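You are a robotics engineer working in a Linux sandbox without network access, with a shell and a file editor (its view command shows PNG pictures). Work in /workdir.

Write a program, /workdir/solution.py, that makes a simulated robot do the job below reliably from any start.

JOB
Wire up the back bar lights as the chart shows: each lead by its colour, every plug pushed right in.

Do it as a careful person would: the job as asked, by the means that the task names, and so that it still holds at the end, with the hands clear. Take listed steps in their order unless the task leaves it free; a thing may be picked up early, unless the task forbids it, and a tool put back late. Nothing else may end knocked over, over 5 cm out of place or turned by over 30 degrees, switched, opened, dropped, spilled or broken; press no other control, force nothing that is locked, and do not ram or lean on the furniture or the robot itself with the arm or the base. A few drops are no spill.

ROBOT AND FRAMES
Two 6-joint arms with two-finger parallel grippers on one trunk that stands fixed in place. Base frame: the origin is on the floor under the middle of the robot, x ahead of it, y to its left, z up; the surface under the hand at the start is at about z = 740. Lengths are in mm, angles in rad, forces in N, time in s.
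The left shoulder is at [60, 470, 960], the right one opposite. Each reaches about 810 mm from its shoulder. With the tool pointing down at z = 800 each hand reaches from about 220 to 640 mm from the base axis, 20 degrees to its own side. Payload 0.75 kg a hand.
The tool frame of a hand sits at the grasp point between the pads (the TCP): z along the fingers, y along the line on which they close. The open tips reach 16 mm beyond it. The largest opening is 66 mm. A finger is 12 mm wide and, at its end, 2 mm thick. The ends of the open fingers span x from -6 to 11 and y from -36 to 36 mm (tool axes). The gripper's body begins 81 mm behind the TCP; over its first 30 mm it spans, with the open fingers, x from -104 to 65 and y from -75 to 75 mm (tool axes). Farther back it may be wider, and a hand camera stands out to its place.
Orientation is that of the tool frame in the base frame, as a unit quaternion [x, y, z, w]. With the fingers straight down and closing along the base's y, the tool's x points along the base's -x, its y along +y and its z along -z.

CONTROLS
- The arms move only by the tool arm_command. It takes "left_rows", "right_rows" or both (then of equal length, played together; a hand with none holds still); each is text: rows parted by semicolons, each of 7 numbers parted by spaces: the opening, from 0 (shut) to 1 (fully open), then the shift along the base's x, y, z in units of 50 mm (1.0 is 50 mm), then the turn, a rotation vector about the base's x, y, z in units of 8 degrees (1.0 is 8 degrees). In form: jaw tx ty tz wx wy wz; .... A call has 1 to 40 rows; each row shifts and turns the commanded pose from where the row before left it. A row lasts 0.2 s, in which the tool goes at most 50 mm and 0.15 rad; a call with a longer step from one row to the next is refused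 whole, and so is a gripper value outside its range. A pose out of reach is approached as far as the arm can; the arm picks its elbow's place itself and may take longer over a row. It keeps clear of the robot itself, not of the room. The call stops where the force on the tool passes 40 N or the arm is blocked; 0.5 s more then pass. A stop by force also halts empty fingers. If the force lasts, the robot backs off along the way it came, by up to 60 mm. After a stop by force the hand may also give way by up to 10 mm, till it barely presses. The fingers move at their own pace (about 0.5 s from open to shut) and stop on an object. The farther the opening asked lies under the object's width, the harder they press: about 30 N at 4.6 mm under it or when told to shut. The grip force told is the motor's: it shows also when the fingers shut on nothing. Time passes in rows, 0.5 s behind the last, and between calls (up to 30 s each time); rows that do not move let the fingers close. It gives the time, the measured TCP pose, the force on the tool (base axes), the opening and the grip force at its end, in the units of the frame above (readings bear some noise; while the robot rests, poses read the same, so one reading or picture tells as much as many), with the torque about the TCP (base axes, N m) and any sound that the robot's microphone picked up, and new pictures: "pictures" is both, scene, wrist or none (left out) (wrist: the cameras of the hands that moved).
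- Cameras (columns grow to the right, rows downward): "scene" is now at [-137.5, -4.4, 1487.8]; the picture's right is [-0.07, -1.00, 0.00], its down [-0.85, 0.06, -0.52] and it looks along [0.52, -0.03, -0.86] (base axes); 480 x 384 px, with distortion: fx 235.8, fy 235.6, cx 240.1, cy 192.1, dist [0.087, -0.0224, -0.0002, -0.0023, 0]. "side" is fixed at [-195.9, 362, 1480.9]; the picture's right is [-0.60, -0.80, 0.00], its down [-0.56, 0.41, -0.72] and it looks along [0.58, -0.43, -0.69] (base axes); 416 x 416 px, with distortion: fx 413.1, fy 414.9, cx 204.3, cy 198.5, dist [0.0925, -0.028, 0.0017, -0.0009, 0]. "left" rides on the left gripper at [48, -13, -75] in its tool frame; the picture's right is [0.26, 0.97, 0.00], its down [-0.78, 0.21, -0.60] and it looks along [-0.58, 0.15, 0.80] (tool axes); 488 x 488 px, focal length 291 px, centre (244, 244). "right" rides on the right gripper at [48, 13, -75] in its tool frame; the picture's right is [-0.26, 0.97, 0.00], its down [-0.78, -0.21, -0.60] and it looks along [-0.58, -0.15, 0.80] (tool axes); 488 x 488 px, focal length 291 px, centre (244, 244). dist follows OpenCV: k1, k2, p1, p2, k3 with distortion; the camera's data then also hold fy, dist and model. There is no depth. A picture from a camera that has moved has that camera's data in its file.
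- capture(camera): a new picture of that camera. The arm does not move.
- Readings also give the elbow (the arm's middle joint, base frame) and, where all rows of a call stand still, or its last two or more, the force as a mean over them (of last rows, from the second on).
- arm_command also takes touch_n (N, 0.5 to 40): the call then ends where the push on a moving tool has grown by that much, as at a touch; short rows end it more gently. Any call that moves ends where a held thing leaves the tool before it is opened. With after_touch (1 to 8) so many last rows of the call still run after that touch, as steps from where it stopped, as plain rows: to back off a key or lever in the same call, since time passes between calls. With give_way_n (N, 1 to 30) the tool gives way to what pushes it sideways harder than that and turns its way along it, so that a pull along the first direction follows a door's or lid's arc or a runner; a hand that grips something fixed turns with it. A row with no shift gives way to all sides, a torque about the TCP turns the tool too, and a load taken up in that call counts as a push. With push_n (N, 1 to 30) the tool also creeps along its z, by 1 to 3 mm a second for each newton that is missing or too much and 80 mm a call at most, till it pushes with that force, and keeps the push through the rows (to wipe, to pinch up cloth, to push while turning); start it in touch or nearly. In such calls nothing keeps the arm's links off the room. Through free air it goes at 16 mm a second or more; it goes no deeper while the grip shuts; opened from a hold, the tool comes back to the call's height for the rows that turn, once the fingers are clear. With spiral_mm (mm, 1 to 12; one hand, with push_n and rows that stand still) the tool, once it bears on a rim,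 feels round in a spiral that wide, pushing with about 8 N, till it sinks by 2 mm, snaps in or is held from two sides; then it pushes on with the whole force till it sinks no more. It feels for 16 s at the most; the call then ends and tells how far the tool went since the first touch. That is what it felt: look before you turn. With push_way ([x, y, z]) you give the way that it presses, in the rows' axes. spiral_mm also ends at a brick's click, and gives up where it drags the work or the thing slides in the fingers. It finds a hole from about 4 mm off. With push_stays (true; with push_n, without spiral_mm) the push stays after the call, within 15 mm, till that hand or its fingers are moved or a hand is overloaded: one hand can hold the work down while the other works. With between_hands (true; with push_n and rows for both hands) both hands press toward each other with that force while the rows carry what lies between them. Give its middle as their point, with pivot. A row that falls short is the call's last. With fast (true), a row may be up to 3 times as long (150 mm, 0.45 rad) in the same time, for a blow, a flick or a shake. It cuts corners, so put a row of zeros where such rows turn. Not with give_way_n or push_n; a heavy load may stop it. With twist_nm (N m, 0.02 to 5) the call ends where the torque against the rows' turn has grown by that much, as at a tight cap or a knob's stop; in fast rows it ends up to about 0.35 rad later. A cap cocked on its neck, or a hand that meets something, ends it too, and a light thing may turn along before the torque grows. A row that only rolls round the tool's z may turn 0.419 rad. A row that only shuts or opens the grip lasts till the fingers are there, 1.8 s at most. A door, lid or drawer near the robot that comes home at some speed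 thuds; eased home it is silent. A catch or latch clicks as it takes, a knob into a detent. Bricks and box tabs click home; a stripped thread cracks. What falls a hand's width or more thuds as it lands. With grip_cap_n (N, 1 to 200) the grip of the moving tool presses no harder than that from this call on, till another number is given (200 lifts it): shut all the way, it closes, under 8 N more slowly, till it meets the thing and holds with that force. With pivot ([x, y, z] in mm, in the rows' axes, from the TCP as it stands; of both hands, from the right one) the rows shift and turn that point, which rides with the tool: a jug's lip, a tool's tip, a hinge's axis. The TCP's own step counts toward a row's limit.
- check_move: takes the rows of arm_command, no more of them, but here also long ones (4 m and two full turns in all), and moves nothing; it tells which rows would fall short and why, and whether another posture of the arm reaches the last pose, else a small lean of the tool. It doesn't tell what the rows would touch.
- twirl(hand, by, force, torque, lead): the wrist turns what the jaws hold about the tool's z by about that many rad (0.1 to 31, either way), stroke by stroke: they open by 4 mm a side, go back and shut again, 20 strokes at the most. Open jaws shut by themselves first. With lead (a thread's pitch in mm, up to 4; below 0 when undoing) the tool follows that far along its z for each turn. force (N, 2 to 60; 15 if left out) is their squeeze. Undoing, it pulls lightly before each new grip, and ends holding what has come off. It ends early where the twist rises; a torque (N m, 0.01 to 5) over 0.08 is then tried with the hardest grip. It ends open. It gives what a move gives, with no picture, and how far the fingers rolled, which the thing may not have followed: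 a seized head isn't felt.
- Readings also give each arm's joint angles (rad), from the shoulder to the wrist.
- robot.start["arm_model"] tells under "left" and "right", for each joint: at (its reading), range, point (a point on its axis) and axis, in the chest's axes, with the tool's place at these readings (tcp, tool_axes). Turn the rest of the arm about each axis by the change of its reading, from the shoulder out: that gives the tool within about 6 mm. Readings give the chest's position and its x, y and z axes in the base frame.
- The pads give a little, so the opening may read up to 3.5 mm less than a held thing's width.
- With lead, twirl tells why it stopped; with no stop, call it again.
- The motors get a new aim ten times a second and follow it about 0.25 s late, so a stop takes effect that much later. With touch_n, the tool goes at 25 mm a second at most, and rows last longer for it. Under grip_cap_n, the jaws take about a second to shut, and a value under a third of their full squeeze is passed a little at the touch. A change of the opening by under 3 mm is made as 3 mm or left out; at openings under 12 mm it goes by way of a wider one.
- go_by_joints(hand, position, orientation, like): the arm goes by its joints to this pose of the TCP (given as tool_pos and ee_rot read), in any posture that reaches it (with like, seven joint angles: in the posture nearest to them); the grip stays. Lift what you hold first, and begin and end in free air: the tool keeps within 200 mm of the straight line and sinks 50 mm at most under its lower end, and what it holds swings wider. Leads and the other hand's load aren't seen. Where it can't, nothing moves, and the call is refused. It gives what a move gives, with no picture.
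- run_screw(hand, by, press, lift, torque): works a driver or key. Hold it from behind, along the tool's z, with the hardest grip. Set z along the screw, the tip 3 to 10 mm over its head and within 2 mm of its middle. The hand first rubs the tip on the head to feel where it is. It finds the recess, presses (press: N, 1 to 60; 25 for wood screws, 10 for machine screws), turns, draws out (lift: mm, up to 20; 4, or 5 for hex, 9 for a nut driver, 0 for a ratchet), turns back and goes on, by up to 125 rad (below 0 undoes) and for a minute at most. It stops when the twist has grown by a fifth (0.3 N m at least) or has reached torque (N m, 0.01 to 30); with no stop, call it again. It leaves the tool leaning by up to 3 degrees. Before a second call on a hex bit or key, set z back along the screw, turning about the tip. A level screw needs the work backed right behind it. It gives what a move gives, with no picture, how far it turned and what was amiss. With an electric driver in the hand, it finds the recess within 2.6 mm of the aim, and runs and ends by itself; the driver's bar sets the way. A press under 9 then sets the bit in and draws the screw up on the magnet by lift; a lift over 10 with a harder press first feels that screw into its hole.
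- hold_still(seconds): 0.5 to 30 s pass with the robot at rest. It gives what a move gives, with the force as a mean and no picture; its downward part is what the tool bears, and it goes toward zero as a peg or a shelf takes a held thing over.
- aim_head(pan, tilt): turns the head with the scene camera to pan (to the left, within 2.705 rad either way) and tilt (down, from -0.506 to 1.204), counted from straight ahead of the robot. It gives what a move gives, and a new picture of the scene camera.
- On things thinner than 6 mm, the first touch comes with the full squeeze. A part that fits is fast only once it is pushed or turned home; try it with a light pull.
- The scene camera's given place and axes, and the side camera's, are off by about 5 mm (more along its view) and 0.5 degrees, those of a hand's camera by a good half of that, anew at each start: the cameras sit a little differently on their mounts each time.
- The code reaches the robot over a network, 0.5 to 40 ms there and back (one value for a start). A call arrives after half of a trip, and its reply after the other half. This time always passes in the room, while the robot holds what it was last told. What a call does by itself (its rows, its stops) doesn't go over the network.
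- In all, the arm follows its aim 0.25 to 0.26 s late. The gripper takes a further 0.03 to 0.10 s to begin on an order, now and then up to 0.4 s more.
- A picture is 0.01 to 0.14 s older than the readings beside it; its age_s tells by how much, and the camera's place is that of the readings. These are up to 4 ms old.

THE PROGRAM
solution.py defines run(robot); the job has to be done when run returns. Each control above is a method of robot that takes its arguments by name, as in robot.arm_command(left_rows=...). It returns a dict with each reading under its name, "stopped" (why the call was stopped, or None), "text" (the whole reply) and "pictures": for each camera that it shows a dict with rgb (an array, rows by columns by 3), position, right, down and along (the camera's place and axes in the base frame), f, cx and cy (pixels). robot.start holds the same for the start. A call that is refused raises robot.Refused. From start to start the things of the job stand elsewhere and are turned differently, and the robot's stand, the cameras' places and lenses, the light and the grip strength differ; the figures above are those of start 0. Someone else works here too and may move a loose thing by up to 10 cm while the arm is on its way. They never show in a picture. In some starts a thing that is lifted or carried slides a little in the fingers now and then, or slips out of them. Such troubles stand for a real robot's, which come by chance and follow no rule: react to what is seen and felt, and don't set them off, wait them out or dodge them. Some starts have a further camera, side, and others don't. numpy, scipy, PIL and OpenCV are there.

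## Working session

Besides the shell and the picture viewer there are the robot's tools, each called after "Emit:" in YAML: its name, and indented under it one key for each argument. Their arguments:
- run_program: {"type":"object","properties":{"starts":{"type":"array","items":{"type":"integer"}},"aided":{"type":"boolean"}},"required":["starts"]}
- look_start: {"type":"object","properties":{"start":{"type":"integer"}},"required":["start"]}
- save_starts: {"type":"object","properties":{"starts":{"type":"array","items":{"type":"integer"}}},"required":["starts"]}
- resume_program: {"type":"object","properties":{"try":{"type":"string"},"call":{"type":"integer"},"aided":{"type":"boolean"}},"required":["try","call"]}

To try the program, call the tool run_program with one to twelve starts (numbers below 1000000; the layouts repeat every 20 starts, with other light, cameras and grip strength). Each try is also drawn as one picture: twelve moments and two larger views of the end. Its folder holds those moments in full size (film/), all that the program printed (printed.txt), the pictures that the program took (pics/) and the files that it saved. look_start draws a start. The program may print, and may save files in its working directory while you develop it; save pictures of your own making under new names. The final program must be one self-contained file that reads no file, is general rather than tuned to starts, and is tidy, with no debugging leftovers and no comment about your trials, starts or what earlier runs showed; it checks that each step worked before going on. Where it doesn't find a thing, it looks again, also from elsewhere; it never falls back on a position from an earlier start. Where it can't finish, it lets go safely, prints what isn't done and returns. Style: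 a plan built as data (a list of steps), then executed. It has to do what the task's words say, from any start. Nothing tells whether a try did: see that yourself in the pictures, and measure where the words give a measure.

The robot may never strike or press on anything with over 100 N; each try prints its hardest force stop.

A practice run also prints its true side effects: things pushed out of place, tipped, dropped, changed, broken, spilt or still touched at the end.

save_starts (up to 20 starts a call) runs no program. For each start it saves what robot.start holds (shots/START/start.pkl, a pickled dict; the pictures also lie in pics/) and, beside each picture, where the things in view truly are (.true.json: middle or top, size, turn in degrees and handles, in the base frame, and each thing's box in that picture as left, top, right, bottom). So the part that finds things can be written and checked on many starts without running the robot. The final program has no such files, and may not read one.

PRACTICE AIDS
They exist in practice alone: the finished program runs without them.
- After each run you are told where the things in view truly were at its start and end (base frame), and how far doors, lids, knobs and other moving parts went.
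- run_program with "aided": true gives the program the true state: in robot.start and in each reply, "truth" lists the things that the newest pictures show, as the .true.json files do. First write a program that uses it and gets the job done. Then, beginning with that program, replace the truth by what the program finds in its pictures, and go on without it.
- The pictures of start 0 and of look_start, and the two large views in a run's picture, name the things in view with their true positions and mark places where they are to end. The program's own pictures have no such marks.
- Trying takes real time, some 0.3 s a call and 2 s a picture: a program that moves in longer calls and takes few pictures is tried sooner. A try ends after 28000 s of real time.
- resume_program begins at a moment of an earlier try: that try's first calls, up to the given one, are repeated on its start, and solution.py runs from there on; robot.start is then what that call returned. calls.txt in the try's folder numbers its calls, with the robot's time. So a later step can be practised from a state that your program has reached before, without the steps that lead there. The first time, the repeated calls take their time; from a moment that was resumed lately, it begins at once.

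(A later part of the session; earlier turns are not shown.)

```bash
cd /workdir && cat src/p1*.py src/p2*.py
```

```text
from contextlib import suppress
from itertools import product

import cv2
import numpy as np
from scipy.optimize import minimize
from scipy.spatial.transform import Rotation

TABLE_Z = 740.0
HANDS = ("left", "right")
SIDE = {"left": 1.0, "right": -1.0}
EX, EY, EZ = np.eye(3)


# ---------------------------------------------------------------- geometry

def turn(vector):
    """The rotation matrix of a rotation vector."""
    return cv2.Rodrigues(np.asarray(vector, float))[0]


def turn_vector(matrix):
    return Rotation.from_matrix(matrix).as_rotvec()


def unit(vector):
    return vector / np.linalg.norm(vector, axis=-1, keepdims=True)


def wrap(angle):
    return (angle + np.pi) % (2 * np.pi) - np.pi


def distance(a, b):
    return np.linalg.norm(np.subtract(a, b), axis=-1)


def heading(yaw):
    return np.array([np.cos(yaw), np.sin(yaw), 0.0])


class Pose:
    """A frame: its origin p and its axes, the columns of R."""

    def __init__(self, p, R=None):
        self.p = np.array(p, float)
        self.R = np.eye(3) if R is None else R

    def __mul__(self, other):
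        return Pose(self.p + self.R @ other.p, self.R @ other.R)

    def inverse(self):
        return Pose(-self.R.T @ self.p, self.R.T)

    def outer(self, points):
        return np.asarray(points, float) @ self.R.T + self.p

    def inner(self, points):
        return (np.asarray(points, float) - self.p) @ self.R

    def shifted(self, shift):
        return Pose(self.p + shift, self.R)

    def twist_to(self, other):
        return turn_vector(other.R @ self.R.T)

    def is_near(self, other, shift, angle):
        return distance(self.p, other.p) < shift and np.linalg.norm(self.twist_to(other)) < angle


def tool_axes(yaw, pitch=0.0, roll=0.0):
    """Fingers down and closing across the heading yaw, their tips leaning forward by
    pitch, the whole hand rolled about the heading by roll."""
    return turn(EZ * yaw) @ turn(EX * roll) @ turn(EY * (np.pi - pitch))


class Chain:
    """The kinematics of one arm: waist, shoulder, elbow and a wrist whose three axes meet."""

    MOVING = [0, 1, 3, 4, 5, 6]
    STIFFNESS = np.array([85.0, 240.0, 230.0, 38.0, 150.0, 30.0])  # N m per rad

    def __init__(self, start, hand):
        model = start["arm_model"][hand]
        points = np.array(model["point"])[self.MOVING] + start["chest position"]
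        at = np.array(model["at"])[self.MOVING]
        upper = points[2] - points[1]
        self.range = np.array(model["range"])[self.MOVING]
        self.sense = np.sign(model["axis"][0][2])
        self.shoulder = points[1]
        self.upper = np.linalg.norm(upper)
        self.bend = np.arctan2(upper @ heading(self.sense * at[0]), upper[2]) - at[1]
        self.fore = np.linalg.norm(points[4] - points[2])
        self.hand = np.linalg.norm(np.add(model["tcp"], start["chest position"]) - points[4])

    def forward(self, q):
        """The tool's pose, and a point on each joint's axis with that axis."""
        waist = turn(EZ * self.sense * q[0])
        elbow = self.shoulder + self.upper * waist @ turn(EY * (q[1] + self.bend)) @ EZ
        fore = waist @ turn(EY * (q[1] + q[2]))
        wrist = elbow + self.fore * fore[:, 2]
        hand = fore @ turn(EZ * self.sense * q[3]) @ turn(EY * q[4])
        return (Pose(wrist + self.hand * hand[:, 2], hand @ turn(EZ * self.sense * q[5])),
                np.array([self.shoulder, self.shoulder, elbow, wrist, wrist, wrist]),
                np.array([self.sense * EZ, waist[:, 1], waist[:, 1], self.sense * fore[:, 2],
                          hand[:, 1], self.sense * hand[:, 2]]))

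    def solve(self, pose):
        """The joint angles for a pose, and how much farther the arm could stretch."""
        span = pose.p - self.hand * pose.R[:, 2] - self.shoulder
        spare = self.upper + self.fore - np.linalg.norm(span)
        a, b, c = self.upper, self.fore, np.linalg.norm(span) + min(spare - 0.01, 0)
        bearing, lean = np.arctan2(span[1], span[0]), np.arctan2(np.hypot(*span[:2]), span[2])
        shoulder = lean - np.arccos((a * a + c * c - b * b) / (2 * a * c)) - self.bend
        fore = lean + np.arccos((b * b + c * c - a * a) / (2 * b * c))
        M = turn(EY * -fore) @ turn(EZ * -bearing) @ pose.R
        return np.array([self.sense * bearing, shoulder, fore - shoulder,
                         self.sense * np.arctan2(M[1, 2], M[0, 2]), np.arccos(np.clip(M[2, 2], -1, 1)),
                         self.sense * np.arctan2(M[2, 1], -M[2, 0])]), spare

    def reading(self, reply, hand):
        """The joint angles of a reply, their rounding undone by the tool's position."""
        q = np.array(reply[f"{hand}_joint angles"])[self.MOVING]
        tool, points, axes = self.forward(q)
        jacobian = np.cross(axes, tool.p - points).T
        return q + jacobian.T @ np.linalg.solve(jacobian @ jacobian.T + 1e4 * np.eye(3),
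                                                reply[f"{hand}_tool_pos"] - tool.p)

    def give(self, q, force):
        """The shift and turn by which a command must lead the tool to press with a force."""
        tool, points, axes = self.forward(q)
        jacobian = np.hstack([np.cross(axes, tool.p - points), axes]).T
        return jacobian @ (force @ jacobian[:3] / 1000 / self.STIFFNESS)

    def weight_torques(self, q):
        """Roughly what each joint bears of the arm's own weight (N m)."""
        tool, points, axes = self.forward(q)
        shoulder, elbow, wrist = points[1:4]
        middles = np.array([(shoulder + elbow) / 2, (2 * elbow + wrist) / 3, (elbow + 5 * wrist) / 6,
                            tool.outer([0, 0, -95]), tool.outer([-15, 0, -110])])
        masses = np.array([1.2, 0.9, 0.4, 0.3, 0.7])
        torques = np.zeros(6)
        for j in range(1, 6):
            lever = masses[j - 1:] @ (middles[j - 1:] - points[j]) / 1000
            torques[j] = axes[j] @ np.cross(lever, -9.81 * EZ)
        return torques


class View:
    """A picture and the pose of its camera (x right, y down, z along the view)."""

    def __init__(self, picture):
        self.rgb = np.asarray(picture["rgb"], np.float32)
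        axes = np.array([picture["right"], picture["down"], picture["along"]]).T
        self.pose = Pose(picture["position"], Rotation.from_matrix(axes).as_matrix())
        self.focal = np.array([picture["f"], picture.get("fy", picture["f"])])
        self.centre = np.array([picture["cx"], picture["cy"]]) - 0.5
        self.dist = picture.get("dist")
        self.clear = np.ones(self.rgb.shape[:2], np.float32)
        self.marks = 0  # how many of the board's marks were matched in it

    def project(self, points, pose=None):
        local = (pose or self.pose).inner(points)
        xy = local[..., :2] / np.maximum(local[..., 2:], 1.0)
        if self.dist is not None:
            k1, k2, p1, p2 = self.dist[:4]
            x, y = xy[..., 0], xy[..., 1]
            r2 = np.minimum(x * x + y * y, 3.0)
            radial = 1 + k1 * r2 + k2 * r2 * r2
            xy = np.stack([x * radial + 2 * p1 * x * y + p2 * (r2 + 2 * x * x),
                           y * radial + 2 * p2 * x * y + p1 * (r2 + 2 * y * y)], -1)
        return xy * self.focal + self.centre

    def derivative(self, points):
        """How the pixels of points change as these move (distortion aside)."""
        x, y, z = self.pose.inner(points).T
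        zero = np.zeros_like(z)
        local = np.array([[1 / z, zero, -x / z ** 2], [zero, 1 / z, -y / z ** 2]])
        return self.focal[0] * local.transpose(2, 0, 1) @ self.pose.R.T

    def hide(self, corners, pose=None):
        """Marks the picture as unusable where a convex solid shows."""
        ahead = (pose or self.pose).inner(corners)[:, 2] > 3
        if ahead.sum() > 2:
            outline = np.clip(self.project(corners[ahead], pose), -8000, 8000)
            hull = cv2.convexHull(np.round(outline).astype(np.int32))
            cv2.fillConvexPoly(self.clear, hull, 0)
            cv2.polylines(self.clear, [hull], True, 0, 3)

    def sample(self, points, image=None):
        """What the picture shows at a grid of points, and where nothing hides them."""
        uv = np.clip(self.project(points), -100, 2000).astype(np.float32)
        image = self.rgb if image is None else image
        return (cv2.remap(image, uv, None, cv2.INTER_LINEAR, borderMode=cv2.BORDER_REPLICATE),
                cv2.remap(self.clear, uv, None, cv2.INTER_LINEAR) > 0.99)


def grid(origin, across, down, columns, rows):
    """Points origin + column * across + row * down."""
    return (np.asarray(origin, float) + np.arange(columns)[None, :, None] * across
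            + np.arange(rows)[:, None, None] * down)


def box(xs, ys, zs):
    return np.array([(x, y, z) for x in xs for y in ys for z in zs], float)


# ---------------------------------------------------------------- the board
# The board's frame: origin on the table under the middle of the row of front faces,
# x into the sockets, y to the left.

DECK_Z, SOCKET_Z, LID_Z = 14.0, 30.0, 54.0
TABLE_FRONT, TABLE_SIDE = -270.0, 650.0

# name: middle y, width, depth, colour, shade of its print against the housing
DEVICES = {
    "power pack": (332.5, 110, 70, (45, 43, 40), 1),
    "dimmer": (192.5, 100, 70, (205, 205, 198), -1),
    "splitter": (12.5, 190, 60, (115, 120, 128), 1),
    "shelf light": (-152.5, 70, 70, (170, 170, 172), -1),
    "menu light": (-252.5, 70, 70, (185, 140, 30), -1),
    "till light": (-352.5, 70, 70, (25, 70, 50), 1),
}
LAMP_X, LAMP_RADIUS, LAMP_Z = 42.0, 24.0, 106.0

# name: device, y, the housing's shade between the hole (0) and its ring (1)
SOCKETS = {
    "power pack OUT": ("power pack", 307.5, 0.0),
    "dimmer IN": ("dimmer", 218.5, 1.0),
    "dimmer OUT": ("dimmer", 166.5, 1.0),
    "splitter IN": ("splitter", 81.5, 0.55),
    "splitter A": ("splitter", 35.5, 0.55),
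    "splitter B": ("splitter", -10.5, 0.55),
    "splitter C": ("splitter", -56.5, 0.55),
    "shelf light": ("shelf light", -152.5, 1.0),
    "menu light": ("menu light", -252.5, 0.6),
    "till light": ("till light", -352.5, 0.15),
}

# device, face, text, middle y, middle z (front) or x (lid), width, height
LABELS = [
    ("power pack", "front", "OUT", 307.4, 45.6, 31.2, 10.5),
    ("dimmer", "front", "IN", 218.4, 45.4, 14.0, 10.5),
    ("dimmer", "front", "OUT", 166.3, 45.5, 31.4, 10.5),
    ("splitter", "front", "IN", 81.6, 45.5, 14.0, 10.5),
    ("splitter", "front", "A", 35.8, 45.6, 10.6, 10.5),
    ("splitter", "front", "B", -10.4, 45.4, 9.3, 10.5),
    ("splitter", "front", "C", -56.5, 45.4, 9.9, 10.5),
    ("shelf light", "front", "SHELF", -152.2, 45.3, 40.3, 9.0),
    ("menu light", "front", "MENU", -252.2, 45.5, 39.1, 9.3),
    ("till light", "front", "TILL", -352.1, 45.4, 32.4, 10.7),
    ("power pack", "lid", "OUT", 307.5, 8.4, 34.2, 11.7),
    ("dimmer", "lid", "IN", 218.5, 8.2, 14.8, 11.5),
    ("dimmer", "lid", "OUT", 166.3, 8.3, 33.8, 11.5),
    ("splitter", "lid", "IN", 81.7, 7.0, 12.9, 10.0),
    ("splitter", "lid", "A", 35.6, 7.2, 9.8, 10.0),
    ("splitter", "lid", "B", -10.5, 7.0, 8.8, 10.0),
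    ("splitter", "lid", "C", -56.5, 7.2, 9.5, 10.0),
    ("shelf light", "lid", "SHELF", -152.3, 8.5, 40.2, 9.0),
    ("menu light", "lid", "MENU", -252.3, 8.6, 39.0, 9.3),
    ("till light", "lid", "TILL", -352.4, 8.3, 35.7, 12.0),
    ("dimmer", "lid", "DIMMER", 192.3, 57.8, 83.7, 14.0),
    ("splitter", "lid", "SPLITTER", 12.8, 49.5, 94.7, 13.5),
]

# Bold capitals 72 high: the advance, then the strokes' middle lines as x, y, x, y, ...
GLYPHS = {
    "A": (72, [7, 0, 36, 70, 64, 0], [17, 22, 55, 22]),
    "B": (72, [14, 37, 46, 37, 57, 32, 60, 21, 56, 10, 45, 6, 14, 6, 14, 66, 44, 66, 54, 62,
               56, 52, 53, 42, 46, 37]),
    "C": (72, [61, 51, 53, 63, 38, 67, 22, 62, 13, 48, 12, 30, 18, 12, 29, 5, 44, 5, 55, 11,
               61, 23]),
    "D": (72, [14, 6, 14, 66, 42, 66, 54, 59, 60, 44, 60, 28, 54, 13, 42, 6, 14, 6]),
    "E": (67, [61, 66, 14, 66, 14, 6, 62, 6], [14, 37, 58, 37]),
    "F": (61, [57, 66, 14, 66, 14, 0], [14, 35, 54, 35]),
    "H": (72, [14, 0, 14, 72], [58, 0, 58, 72], [14, 37, 58, 37]),
    "I": (28, [14, 0, 14, 72]),
    "L": (61, [14, 72, 14, 6, 58, 6]),
    "M": (83, [13, 0, 13, 72], [18, 70, 42, 2, 65, 70], [70, 72, 70, 0]),
    "N": (72, [13, 0, 13, 72], [17, 68, 55, 4], [59, 0, 59, 72]),
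    "O": (78, [39, 67, 24, 63, 14, 51, 11, 36, 14, 20, 24, 8, 39, 5, 54, 8, 64, 20, 67, 36,
               64, 51, 54, 63, 39, 67]),
    "P": (67, [14, 0, 14, 66, 42, 66, 53, 60, 56, 49, 53, 38, 42, 32, 14, 32]),
    "R": (72, [14, 0, 14, 66, 45, 66, 56, 61, 59, 50, 55, 39, 44, 34, 14, 34], [41, 33, 62, 0]),
    "S": (67, [54, 52, 48, 63, 33, 67, 18, 63, 12, 53, 17, 43, 34, 37, 51, 31, 56, 20, 50, 8,
               34, 5, 18, 9, 10, 21]),
    "T": (61, [2, 66, 59, 66], [30, 66, 30, 0]),
    "U": (72, [14, 72, 14, 24, 19, 10, 29, 5, 43, 5, 53, 10, 58, 24, 58, 72]),
}


def lettering(text):
    """A word's ink, cut to its edges."""
    ink = np.zeros((73, sum(GLYPHS[letter][0] for letter in text)), np.uint8)
    left = 0
    for letter in text:
        advance, *strokes = GLYPHS[letter]
        for stroke in strokes:
            line = np.reshape(stroke, (-1, 2)) * [1, -1] + [left, 72]
            cv2.polylines(ink, [line.astype(np.int32)], False, 255, 13)
        left += advance
    used = np.nonzero(ink.any(0))[0]
    return ink[:, used[0]:used[-1] + 1].astype(np.float32) / 255


def shifted_correlation(image, valid, pattern):
    """The normalised correlation of a pattern with the valid part of an image at each
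    shift, and the share of the pattern's contrast that lies on that part."""
    def correlate(a, b):
        return cv2.matchTemplate(a, b, cv2.TM_CCORR)
    valid = valid.astype(np.float32)
    image = (image - image[valid > 0].mean()) * valid
    pattern = pattern - pattern.mean()
    ones = np.ones_like(pattern)
    count = np.maximum(correlate(valid, ones), 1)
    sum_i, sum_p = correlate(image, ones), correlate(valid, pattern)
    var_i = correlate(image * image, ones) - sum_i ** 2 / count
    var_p = correlate(valid, pattern * pattern) - sum_p ** 2 / count
    both = correlate(image, pattern) - sum_i * sum_p / count
    return (both / np.sqrt(np.maximum(var_i, count) * np.maximum(var_p, 1e-3)),
            var_p / (pattern * pattern).sum())


def peak_of(score):
    """The highest point of a map as (column, row), between its cells; None at its rim."""
    row, column = np.unravel_index(np.argmax(score), score.shape)
    if not (0 < row < score.shape[0] - 1 and 0 < column < score.shape[1] - 1):
        return None
    def between(a, b, c):
        return 0.5 * (a - c) / min(a - 2 * b + c, -1e-9)
    return np.array([column + between(*score[row, column - 1:column + 2]),
                     row + between(*score[row - 1:row + 2, column])])


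class Mark:
    """A printed word or a socket on one face of a device, and how it looks from ahead."""

    CELL = 1 / 3

    def __init__(self, name, face, y, height, pattern):
        self.name, self.pattern = name, cv2.GaussianBlur(pattern, (0, 0), 1.0)
        self.is_socket = name in SOCKETS
        self.across = -EY
        self.down, self.normal = (-EZ, -EX) if face == "front" else (-EX, EZ)
        self.middle = np.array([0, y, height] if face == "front" else [height, y, LID_Z], float)

    @classmethod
    def label(cls, device, face, text, y, height, width, size):
        fine = cv2.resize(lettering(text), (round(width * 12), round(size * 12)))
        shape = np.array([round(size / cls.CELL) + 8, round(width / cls.CELL) + 12])
        pad = shape * 4 - fine.shape
        fine = np.pad(fine, [(n // 2, n - n // 2) for n in pad])
        pattern = cv2.resize(fine, tuple(shape[::-1]), interpolation=cv2.INTER_AREA)
        return cls(f"{device}, {face}: {text}", face, y, height, pattern * DEVICES[device][4])

    @classmethod
    def socket(cls, name):
        _, y, shade = SOCKETS[name]
        radius = np.hypot(*np.mgrid[-16:17, -16:17]) * cls.CELL
        pattern = np.interp(radius, [2.7, 3.0, 3.5, 3.8], [0, 1, 1, shade])
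        return cls(name, "front", y, SOCKET_Z, pattern.astype(np.float32))

    def find(self, view, grey, board, reach):
        """Looks for the mark within reach (mm) of where it should be. Gives a point of it,
        that point's pixel and how far this may be off."""
        sight = board.inner(view.pose.p) - self.middle
        far = np.linalg.norm(sight)
        facing = sight @ self.normal / far
        pixel = view.project(board.outer(self.middle))
        if facing < 0.3 or far > 520 * np.sqrt(facing) or np.abs(pixel - 244).max() > 300:
            return None
        if reach > (6 if self.is_socket else 14) and self.pattern.size < 2500:
            return None
        rim = np.ceil(np.array([reach, reach / facing]) / self.CELL).astype(int) + 1
        size = np.array(self.pattern.shape[::-1])
        steps = np.array([self.across, self.down]) * self.CELL
        corner = self.middle - ((size - 1) / 2 + rim) @ steps
        image, valid = view.sample(board.outer(grid(corner, *steps, *(size + 2 * rim))), grey)
        if valid.sum() < 200:
            return None
        score, seen = shifted_correlation(image, valid, self.pattern)
        least = 0.7 if self.is_socket or reach > 8 else np.clip(1200 / self.pattern.size, 0.25, 0.7)
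        needed = 0.62 + 1.3 * np.maximum(least - seen, 0)
        if reach < 8 and least > 0.5:  # a near match may be hidden more, if it is the better
            least = 0.5
        peak = peak_of(score * np.clip((seen - least) * 20 + 1, 0, 1))
        if peak is None:
            return None
        column, row = np.round(peak).astype(int)
        if (score < needed)[row, column] or seen[row - 1:row + 2, column - 1:column + 2].min() < least:
            return None
        used = np.argwhere(valid[row:row + size[1], column:column + size[0]]).mean(0)[::-1]
        point = self.middle + (used - (size - 1) / 2) @ steps
        noise = 0.2 + (25 if self.is_socket else 40 / seen[row, column]) / far
        return point, view.project(board.outer(point + (peak - rim) @ steps)), noise


MARKS = [Mark.label(*label) for label in LABELS] + [Mark.socket(name) for name in SOCKETS]


def opponent(rgb):
    """Brightness and two colour differences, on a scale that the exposure only shifts."""
    r, g, b = np.moveaxis(np.log(np.asarray(rgb, np.float32) + 15), -1, 0)
    return np.stack([(r + g + b) / 3, 2 * (r - g), 1.5 * ((r + g) / 2 - b)], -1)


def find_board(view):
    """The board's pose, from a distant view of its row of housings, and the match."""
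    cell = 3.0
    pattern = np.full((30, 276, 3), (140, 122, 95), np.float32)
    for y, width, depth, colour, _ in DEVICES.values():
        columns = slice(round(138 - (y + width / 2) / cell), round(138 - (y - width / 2) / cell))
        pattern[round(22 - min(depth, 66) / cell):22, columns] = colour
        pattern[22:29, columns] = np.multiply(colour, 0.7)
    pattern = cv2.GaussianBlur(opponent(pattern), (0, 0), 1.0)
    colours = opponent(view.rgb)
    best = (-1.0, None)
    for yaw in np.radians(np.arange(-12, 12.1, 1.0)):
        frame = Pose([0, 0, TABLE_Z], turn(EZ * yaw))
        image, _ = view.sample(frame.outer(grid([850, 750, LID_Z], -EY * cell, -EX * cell, 500, 190)),
                               colours)
        score = cv2.matchTemplate(image, pattern, cv2.TM_CCOEFF_NORMED)
        peak = peak_of(score)
        if peak is not None and score.max() > best[0]:
            origin = [850 - (peak[1] + 21.5) * cell, 750 - (peak[0] + 137.5) * cell, 0]
            best = (float(score.max()), Pose(frame.outer(origin), frame.R))
    return best[1], best[0]
```

```bash
cd /workdir && cat src/p4*.py src/p5*.py
```

```text
# ---------------------------------------------------------------- the leads
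# A plug's frame: origin in the middle of its body, x toward its pin.

PLUG_RADIUS, PLUG_FRONT, PLUG_TIP, CORD_RADIUS = 6.5, 13.0, 23.0, 2.5

# colour: the length of the cord between its plugs
CORDS = {"black": 228, "white": 228, "red": 428, "blue": 465, "yellow": 348}


def lathe(*rings):
    angles = np.linspace(0, 2 * np.pi, 20, endpoint=False)
    return np.array([(x, radius * np.cos(a), radius * np.sin(a))
                     for x, radius in rings for a in angles])


BODY = lathe((PLUG_FRONT, PLUG_RADIUS), (-11.8, PLUG_RADIUS), (-13, 5.3))
TAIL = lathe((-13, 4.0), (-23, 2.8))
PIN = lathe((PLUG_FRONT, 3.2), (PLUG_TIP, 3.0))
CORD = lathe((-23, 2.2), (-33, 2.2))
SURROUND = lathe((PLUG_FRONT + 4, 10.5), (-15, 10.5))


def plug_pose(middle, yaw):
    return Pose(middle, turn(EZ * yaw))


def seat(board, socket, gap=0.0):
    """The pose of a plug that lacks gap mm of being right in a socket."""
    return board * Pose([-PLUG_FRONT - gap, SOCKETS[socket][1], SOCKET_Z])


def yaw_of(pose):
    return np.arctan2(pose.R[1, 0], pose.R[0, 0])


def lead_evidence(view, table):
    """For each lead a map that is 1 where its colour shows, -1 on the bare table and 0
    where something else may hide it. table is the table's colour."""
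    light, red, yellow = np.moveaxis(opponent(cv2.GaussianBlur(view.rgb, (0, 0), 0.6)) - table, -1, 0)
    bare = view.clear * np.exp(-(red / 0.2) ** 2 - (yellow / 0.16) ** 2) + 1e-3
    def blur(image):
        small = cv2.resize(image, None, fx=1 / 8, fy=1 / 8, interpolation=cv2.INTER_AREA)
        return cv2.resize(cv2.GaussianBlur(small, (0, 0), 3), image.shape[::-1])
    light = light - blur(light * bare) / blur(bare)
    neutral = (0.5 - np.hypot(red + 0.15, yellow + 0.3)) / 0.1
    maps = {
        "red": (red - 0.8) / 0.4,
        "blue": (-yellow - 0.85) / 0.3,
        "yellow": (yellow - 0.65 - np.maximum(red - 0.3, 0)) / 0.3,
        "white": np.minimum((light / 0.5 - yellow / 0.3 - 1) / 0.5, neutral),
        "black": np.minimum((-light / 0.75 - yellow / 0.4 - 1) / 0.4, neutral),
    }
    maps = {colour: np.clip(value, -1, 1).astype(np.float32) for colour, value in maps.items()}
    covers = {colour: cv2.dilate(np.uint8(maps[colour] > 0), np.ones((3, 3))) == 0
              for colour in ("red", "blue", "yellow")}
    for colour in ("black", "white"):
        maps[colour][~np.all(list(covers.values()), 0)] = -1
    anything = np.max(list(maps.values()), 0)
    return {colour: view.clear * np.where(value < 0, np.maximum(value, np.minimum(anything, 0) - 0.15),
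                                          value)
            for colour, value in maps.items()}


class Silhouette:
    """Compares a plug's outline with the evidence for its colour near a first guess."""

    def __init__(self, view, evidence, guess, reach):
        self.view = view
        pixels = view.project(guess.outer(box((-33 - reach, 23 + reach), (-11 - reach, 11 + reach),
                                              (-11, 11))))
        self.corner = np.clip(pixels.min(0), -40, 520)
        size = np.clip(pixels.max(0), -30, 530) - self.corner
        self.zoom = 4.0 * max(view.pose.inner(guess.p)[2], 30) / view.focal[0]
        self.evidence = cv2.warpAffine(
            evidence, np.c_[np.eye(2), -self.corner] * self.zoom,
            tuple(np.maximum(size * self.zoom, 8).astype(int)))

    def draw(self, pose, *parts):
        mask = np.zeros(self.evidence.shape, np.float32)
        for points, value in parts:
            outline = (self.view.project(pose.outer(points)) - self.corner) * self.zoom
            hull = cv2.convexHull(np.round(np.clip(outline, -2000, 2000) * 16).astype(np.int32))
            cv2.fillConvexPoly(mask, hull, value, cv2.LINE_8, 4)
        return mask

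    def covered(self, pose):
        """The evidence that the plug explains, roughly in square mm."""
        mask = self.draw(pose, (TAIL, 1), (BODY, 1))
        return float(np.vdot(mask, self.evidence)) / 16

    def fit(self, guess, freedoms, stiffness):
        """The best pose. Each freedom is a shift and a turn in the guess's frame, of the
        size that costs stiffness square mm of evidence."""
        def pose(x):
            move = x @ freedoms
            return guess * Pose(move[:3], turn(move[3:]))
        x = np.zeros(len(freedoms))
        for step in (0.6, 0.2):
            x = minimize(lambda x: stiffness * x @ x - self.covered(pose(x)), x, method="Nelder-Mead",
                         options={"initial_simplex": x + step * np.eye(len(x) + 1, len(x)),
                                  "xatol": 0.01, "fatol": 0.2}).x
        return pose(x)

    def shares(self, pose):
        """The mean evidence on the body, on the tail and cord, and around the body."""
        mask = self.draw(pose, (SURROUND, 3), (PIN, 0), (CORD, 2), (TAIL, 2), (BODY, 1))
        return [float(self.evidence[mask == k].sum() / max((mask == k).sum(), 1)) for k in (1, 2, 3)]


class Outline:
    """Compares the edges of a nearby plug with those in a picture, whatever its colour."""

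    WAYS = 16

    def __init__(self, view):
        def flanks(image, x, y):
            return sum(cv2.warpAffine(image, np.float32([[1, 0, k * x], [0, 1, k * y]]), image.shape[::-1])
                       for k in (1, -1))
        colours = cv2.GaussianBlur(opponent(view.rgb) * np.float32([1, 0.6, 0.6]), (0, 0), 0.8)
        dx, dy = (cv2.Sobel(colours, cv2.CV_32F, *order) / 8 for order in ((1, 0), (0, 1)))
        maps = []
        for angle in np.arange(self.WAYS) * np.pi / self.WAYS:
            x, y, _ = heading(angle)
            slope = np.linalg.norm(x * dx + y * dy, axis=-1).astype(np.float32)
            slope = (slope + flanks(slope, -1.5 * y, 1.5 * x)) / 3
            beside = flanks(slope, 2.5 * x, 2.5 * y) / 2
            maps.append(np.maximum(slope - beside, 0) / (slope + beside + 0.025))
        self.view, self.maps = view, np.vstack(maps)

    def edges(self, pose):
        """Both ends of short pieces of the plug's visible edges. Each edge runs between two
        places given as x, radius and the angle from the camera's side."""
        _, y, z = pose.inner(self.view.pose.p)
        grazing = np.arccos(6.35 / max(np.hypot(y, z), 7))
        edges = [((13, 6.35, -1.2), (13, 6.35, 1.2), 16), ((-12.6, 6.35, -1.2), (-12.6, 6.35, 1.2), 8),
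                 ((-23.2, 2.76, -1.3), (-23.2, 2.76, 1.3), 10)]
        for side in (1, -1):
            edges += [((12, 6.35, side * grazing), (-12.6, 6.35, side * grazing), 14),
                      ((-12.6, 6.35, side * 1.6), (-12.6, 6.35, side * 2.6), 7),
                      ((-15.6, 3.6, side * 1.6), (-23.2, 2.76, side * 1.6), 8)]
        lines = [np.linspace(*edge) for edge in edges]
        x, radius, angle = np.vstack([np.dstack([line[:-1], line[1:]]) for line in lines]).transpose(1, 2, 0)
        angle = angle + np.arctan2(z, y)
        return pose.outer(np.dstack([x, radius * np.cos(angle), radius * np.sin(angle)]))

    def scores(self, pose, shifts):
        """How well the edges match with the plug shifted by each of these."""
        first, last = self.edges(pose)
        across, down = (self.view.project(last) - self.view.project(first)).T
        ways = np.round(np.arctan2(across, -down) / np.pi * self.WAYS) % self.WAYS
        rows = len(self.view.rgb)
        uv = np.clip(self.view.project((first + last) / 2 + shifts[:, None]), 0, rows - 1)
        uv[..., 1] += ways * rows
        return cv2.remap(self.maps, uv.astype(np.float32), None, cv2.INTER_LINEAR).mean(1)

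    def fit(self, guess, shifts, pitches, oddness):
        """The best of the guess's shifts and pitches, refined, and its score.
        oddness(shifts, pitch) counts against unlikely ones."""
        for _ in range(2):
            scores = np.array([self.scores(guess * Pose(np.zeros(3), turn(EY * pitch)), shifts @ guess.R.T)
                               - 0.01 * oddness(shifts, pitch) for pitch in pitches])
            row, column = np.unravel_index(np.argmax(scores), scores.shape)
            shift, pitch = shifts[column], pitches[row]
            shifts = shift + box(np.linspace(-1, 1, 11), np.linspace(-0.4, 0.4, 5), np.linspace(-1, 1, 11))
            pitches = pitch + np.linspace(-0.06, 0.06, 9)
        return guess * Pose(shift, turn(EY * pitch)), scores.max()

    def in_hand(self, guess):
        """A plug between the fingers: it may have slid, or have lain with its pin down."""
        def oddness(shifts, pitch):
            x, y, z = shifts.T
            return ((x / 4) ** 2 + (y / 0.3) ** 2 + ((z - 11 * abs(pitch)) / (1 + 8 * abs(pitch))) ** 2
                    + np.log1p((pitch / 0.06) ** 2))
        return self.fit(guess, box(np.arange(-9, 9.1, 0.5), [0], np.arange(-7, 7.1, 0.5)),
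                        np.arange(-0.4, 0.9, 0.04), oddness)

    def in_socket(self, home):
        """A plug that is in a socket, or part way out of it."""
        def oddness(shifts, pitch):
            return ((shifts / [6, 0.8, 0.8]) ** 2).sum(1) + (pitch / 0.03) ** 2
        near = np.arange(-1.5, 1.6, 0.5)
        return self.fit(home, box(np.arange(-10, 2.1, 0.5), near, near), [0.0], oddness)


LYING = np.array([[3, 0, 0, 0, 0, 0], [0, 3, 0, 0, 0, 0], [0, 0, 0, 0, 0, 0.2]])


def fit_lying(view, evidence, guess):
    """A plug on the table near the guess, and how well it matches (1 at best)."""
    silhouette = Silhouette(view, evidence, guess, 8)
    pose = silhouette.fit(guess, LYING, 1.0)
    body, tail, around = silhouette.shares(pose)
    return pose, 0.6 * body + 0.4 * tail - max(around + 0.4, 0)


def plug_patterns():
    """How a plug looks from above, a cell to the mm, at each of its headings."""
    x, y = np.meshgrid(np.arange(32, -33, -1), np.arange(32, -33, -1), indexing="ij")
    yaws = np.radians(np.arange(0, 360, 10))
    along = np.multiply.outer(np.cos(yaws), x) + np.multiply.outer(np.sin(yaws), y)
    aside = np.abs(np.multiply.outer(np.cos(yaws), y) - np.multiply.outer(np.sin(yaws), x))
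    body = (np.abs(along) < 13) & (aside < 6.5)
    tail = (along <= -13) & (along > -31) & (aside < 2.8)
    around = (np.abs(along) < 19) & (aside < 10.5) & ~body & (aside > 3.5)
    ahead = (along > 23) & (along < 31) & (aside < 3)
    return yaws, (body + 1.5 * tail - 0.6 * around - 1.0 * ahead).astype(np.float32)


PLUG_YAWS, PLUG_PATTERNS = plug_patterns()


def find_plugs(view, evidence, centre, reach):
    """The plugs of one colour that lie on the table within reach (x, y) of a place."""
    size = 2 * np.array(reach, int) + 65
    corner = np.array([*(np.array(centre[:2]) + size // 2), TABLE_Z + PLUG_RADIUS])
    top, seen = view.sample(grid(corner, -EY, -EX, size[1], size[0]), evidence)
    top[~seen] = 0
    solid = cv2.GaussianBlur(np.maximum(top, 0), (0, 0), 4.5)
    solid[:36], solid[-36:], solid[:, :36], solid[:, -36:] = 0, 0, 0, 0
    plugs = []
    for _ in range(8):
        row, column = np.unravel_index(np.argmax(solid), solid.shape)
        if solid[row, column] < 0.55:
            break
        around = cv2.getRectSubPix(top, (81, 81), (float(column), float(row)))
        scores = np.array([cv2.matchTemplate(around, pattern, cv2.TM_CCORR) for pattern in PLUG_PATTERNS])
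        turned, down, across = np.unravel_index(np.argmax(scores), scores.shape)
        cv2.circle(solid, (int(column), int(row)), 11, 0, -1)
        guess = plug_pose(corner - [row + down - 8, column + across - 8, 0], PLUG_YAWS[turned])
        if scores.max() > 250 and all(np.linalg.norm(guess.p - plug.p) > 9 for plug, _ in plugs):
            plugs.append(fit_lying(view, evidence, guess))
    return plugs


def on_table(board, points, margin):
    x, y, _ = np.moveaxis(board.inner(points), -1, 0)
    return (x > TABLE_FRONT + margin) & (np.abs(y) < TABLE_SIDE - margin)


def hide_board(view, board):
    for y, width, depth, _, _ in DEVICES.values():
        view.hide(board.outer(box((0, depth), (y - width / 2, y + width / 2), (DECK_Z, LID_Z))))


def table_colour(view, board):
    """The colour of the table in front of the board, if enough of it is in sight."""
    colours, seen = view.sample(board.outer(grid([-15, 420, 0], -4 * EY, -4 * EX, 210, 55)))
    return np.median(opponent(colours[seen]), 0) if seen.sum() > 300 else None


def other_leads(view, evidence, colour):
    """Where a picture shows leads of other colours. Flecks on the table, and the shadow and
    gleam along the lead itself, would pass for white or black ones and are left out."""
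    per_mm = view.focal[0] / (view.pose.p[2] - TABLE_Z + 20)
    beside = cv2.distanceTransform(np.uint8(evidence[colour] <= 0), cv2.DIST_L2, 3) < 1 + 1.8 * per_mm
    others = np.zeros_like(beside)
    for other in set(CORDS) - {colour}:
        shows = evidence[other] > 0.1
        if other in ("black", "white"):
            shows &= ~beside
            _, labels, boxes, _ = cv2.connectedComponentsWithStats(np.uint8(shows | (view.clear == 0)))
            shows &= (np.hypot(*boxes.T[2:4]) > 18 * per_mm)[labels]
        others |= shows
    return cv2.dilate(np.float32(others), np.ones((3, 3)))


class Scene:
    """What the hand cameras show of one lead, and of the others that may be in its way."""

    def __init__(self, colour, board):
        self.colour, self.board, self.looks, self.plugs = colour, board, [], []

    def add(self, view, evidence, centre, reach):
        """Takes in a picture. Gives the loose plugs that it shows within reach of a place."""
        own = evidence[self.colour]
        self.looks.append((view, own, other_leads(view, evidence, self.colour)))
        return sorted((match for match in find_plugs(view, own, centre, reach)
                       if on_table(self.board, match[0].p, 8)), key=lambda match: -match[1])

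    def note(self, found):
        """Keeps the best match for each place."""
        kept = []
        for plug, score in sorted(self.plugs + found, key=lambda match: -match[1]):
            if score > 0.3 and all(distance(plug.p, other.p) > 22 for other, _ in kept):
                kept.append((plug, score))
        self.plugs = kept

    def forget(self, plug):
        self.plugs = [match for match in self.plugs if distance(match[0].p, plug.p) > 15]

    def own(self, points):
        """The evidence for the lead at a grid of points, mostly from the nearest pictures."""
        total, weights = 0.0, 1e-3
        for view, own, _ in self.looks:
            value, seen = view.sample(points, own)
            weight = seen * (300 / distance(points, view.pose.p)) ** 4
            total, weights = total + weight * value, weights + weight
        return total / weights

    def crowded(self, points):
        """Where another lead may be, at a grid of points: no picture shows them to be empty."""
        least = np.full(points.shape[:2], np.inf)
        for view, _, others in self.looks:
            value, seen = view.sample(points, others)
            seen &= distance(points, view.pose.p) < 450
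            least[seen] = np.minimum(least, value)[seen]
        return (least > 0.5) & (least < np.inf)

    def follow_cord(self, plug, length):
        """Poses every 4 mm along the cord behind a plug, heading toward it, with their
        distance from it. Stretches that don't show are left out."""
        place = plug_pose(plug.outer([-22, 0, CORD_RADIUS + 1 - PLUG_RADIUS]), yaw_of(plug))
        points, yaw = [place.p], yaw_of(plug) + np.pi
        bends = np.linspace(-0.28, 0.28, 15)
        while len(points) * 4 < length - 14:
            yaws = yaw + np.outer(bends, [1, 1.6, 2.0, 2.2])
            arcs = points[-1] + 4 * np.cumsum(np.dstack([np.cos(yaws), np.sin(yaws), 0 * yaws]), 1)
            fits = cv2.GaussianBlur(self.own(arcs).mean(1), (1, 5), 1).ravel() - bends ** 2
            if fits.max() < -0.4:
                break
            points.append(arcs[fits.argmax(), 0])
            yaw = yaws[fits.argmax(), 0]
        shows = self.own(np.array([points]))[0] > 0.3
        return [(plug_pose(points[k] - EZ, np.arctan2(*(points[k - 2] - points[k + 2])[1::-1])), 22 + 4 * k)
                for k in range(2, len(points) - 2) if shows[k - 1:k + 2].all()]


# ---------------------------------------------------------------- moving an arm

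FULL_WIDTH = 66.0
PLINTH_X, PLINTH_Z = 165.0, 835.0
HAND_BODY = np.vstack([box((-22, 22), np.linspace(-75, 75, 7), (-81, -111)),
                       box((45, 65), (-25, 0, 25), (-66, -92)),
                       box((-104, -80, -55), (-24, 0, 24), (-88, -135)),
                       box((-35, 35), (-35, 35), (-160, -230))])
FINGER_SKIN = np.vstack([FINGER, *[np.linspace(FINGER[a], FINGER[b], 7)
                                   for a, b in ((1, 4), (2, 5), (3, 11), (5, 7))]])


class Trouble(Exception):
    """A step didn't work out as meant."""


def finger_skins(width):
    return np.vstack([finger_points(FINGER_SKIN, side, width) for side in (1, -1)])


def obstacles():
    """Boxes around the things of the board, in its frame."""
    blocks = [((-5, -415, -50), (75, 415, DECK_Z))]
    for name, (y, width, depth, _, _) in DEVICES.items():
        blocks.append(((0, y - width / 2, 0), (depth, y + width / 2, LID_Z)))
        if name.endswith("light"):
            blocks.append(((LAMP_X - LAMP_RADIUS, y - LAMP_RADIUS, 0),
                           (LAMP_X + LAMP_RADIUS, y + LAMP_RADIUS, LAMP_Z)))
        if name == "dimmer":
            blocks.append(((10, y - 20, 0), (55, y + 20, LID_Z + 24)))
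    return blocks


class Surroundings:
    """What the hands keep clear of: the board, the plugs in it and the robot's plinth."""

    def __init__(self, calibration):
        self.calibration, self.blocks, self.plugged = calibration, obstacles(), {}

    def clearance(self, points):
        local = self.calibration.board.inner(points)
        plugs = [((-42, SOCKETS[name][1] - 7, SOCKET_Z - 7), (0, SOCKETS[name][1] + 7, SOCKET_Z + 7))
                 for name in self.plugged]
        low, high = np.array(self.blocks + plugs).transpose(1, 0, 2)[:, :, None]
        outside = np.maximum(np.maximum(low - local, local - high), 0)
        plinth = np.hypot(np.maximum(points[:, 0] - PLINTH_X, 0), np.maximum(points[:, 2] - PLINTH_Z, 0))
        return min(np.linalg.norm(outside, axis=-1).min(), plinth.min() - 10)


def between(first, last, shift=40.0, angle=0.12):
    """Poses in even steps from first (left out) to last, the shortest way."""
    twist = first.twist_to(last)
    count = int(max(np.linalg.norm(last.p - first.p) / shift, np.linalg.norm(twist) / angle)) + 1
    return [Pose(first.p + (last.p - first.p) * k / count, turn(twist * k / count) @ first.R)
            for k in range(1, count + 1)]


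def stroke(target, way, length):
    """Poses that run up to the target along a way and slow down. The joints' friction then
    leaves the same error each time, so that a second stroke cancels it."""
    return [target.shifted(-way * length * share) for share in (1, 1, 0.67, 0.4, 0.23, 0.1, 0.03, 0)]


def row_text(rows):
    return ";".join(" ".join(f"{number:.5f}" for number in row) for row in rows)


class Arm:
    """One arm. All poses given to it are true ones, not those that its motors read."""

    def __init__(self, hand, surroundings, start):
        self.hand, self.side, self.surroundings = hand, SIDE[hand], surroundings
        self.calibration = surroundings.calibration
        self.chain = self.calibration.chains[hand]
        self.opening = FULL_WIDTH
        self.held = None  # the pose in the tool frame of the plug that it carries
        self.read(start)

    def read(self, reply):
        self.q = self.chain.reading(reply, self.hand)
        self.width = reply[f"{self.hand}_width"]
        self.force = np.array(reply.get(f"{self.hand}_mean force", reply[f"{self.hand}_ft_force"]))

    @property
    def tool(self):
        return self.calibration.tool(self.hand, self.q)

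    @property
    def holds_something(self):
        return self.width > 1.0

    def reading_for(self, pose):
        """What the motors read when the tool is truly at a pose."""
        q = self.chain.solve(pose)[0]
        read = self.chain.forward(q - self.calibration.joint_errors(self.hand, q))[0]
        return read * self.chain.forward(q)[0].inverse() * pose

    def slack(self, pose):
        """How many mm a pose could move before the arm is stretched or its wrist at a limit."""
        q, spare = self.chain.solve(pose)
        inside = np.minimum(q - self.chain.range[:, 0], self.chain.range[:, 1] - q).min()
        return min(spare, 150 * inside, 150 * (q[4] - 0.2))

    def may_reach(self, points):
        """A quick test of places on the table."""
        return distance(points + EZ * self.chain.hand, self.chain.shoulder) < self.chain.upper + self.chain.fore

    def room(self, pose, width=None):
        """How far the hand stays from everything but the table and the loose leads."""
        parts = [HAND_BODY, finger_skins(width or self.width)]
        if self.held is not None and width is None:
            parts.append(self.held.outer([[PLUG_TIP, 0, 0]]))
        return self.surroundings.clearance(pose.outer(np.vstack(parts)))

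    def stance(self, pose):
        """A pose as the wrist's x and y, the tool's z, and a yaw that the wrist gets to, pitch, roll."""
        yaw, roll, tip = Rotation.from_matrix(pose.R).as_euler("ZXY")
        wrist = pose.outer([0, 0, -self.chain.hand])
        dx, dy, _ = wrist - self.chain.shoulder
        outward = np.arctan2(dy, dx)
        return np.array([*wrist[:2], pose.p[2], outward + wrap(yaw - outward), wrap(np.pi - tip), roll])

    def sweep(self, stances):
        """Poses in small steps through a row of stances."""
        poses = []
        for a, b in zip(stances, stances[1:]):
            count = int(np.ceil(max(np.linalg.norm((b - a)[:3]) / 35, np.linalg.norm((b - a)[3:]) / 0.11) - 0.05))
            for stance in np.linspace(a, b, count + 1)[1:]:
                axes = tool_axes(*stance[3:])
                poses.append(Pose(stance[:3] + self.chain.hand * axes[:, 2] * [1, 1, 0], axes))
        return poses

    def route(self, target, height):
        """Poses that lead to the target, travelling no lower than a height."""
        ends = [self.tool, target]
        first, last = map(self.stance, ends)
        room, slack = min(12, *(self.room(pose) - 1 for pose in ends)), min(2, self.slack(ends[0]) - 3)
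        for lift, inward, upright in ((0, 0, 0), (0, 30, 0.5), (50, 30, 0.5), (0, 0, 1), (40, 60, 1),
                                      (100, 60, 1)):
            above = [np.r_[end[:2], max(end[2], height), end[3:]] for end in (first, last)]
            aside = [np.r_[end[:2] + inward * unit([320, 240 * self.side] - end[:2]),
                           max(end[2], height + lift), end[3], end[4:] * (1 - upright)]
                     for end in (first, last)]
            poses = self.sweep([first, above[0], *aside, above[1], last])
            joints = [self.q] + [self.chain.solve(pose)[0] for pose in poses]
            if np.abs(np.diff(joints, axis=0)).max(initial=0) < 0.5 and all(
                    self.slack(pose) > slack and self.room(pose) > room for pose in poses):
                return poses
        raise Trouble(f"the {self.hand} hand finds no way")

    def rows(self, poses):
        """Rows that take the tool through poses, as steps from where it is now."""
        rows, last = [], self.chain.forward(self.q)[0]
        for pose in poses:
            for step in between(last, self.reading_for(pose), 48, 0.145):
                rows.append(self.row(step.p - last.p, last.twist_to(step)))
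                last = step
        return rows

    def row(self, shift, twist):
        return [self.opening / FULL_WIDTH, *shift / 50, *np.degrees(twist) / 8]

    def rest(self, count):
        return [self.row(np.zeros(3), np.zeros(3))] * count
```

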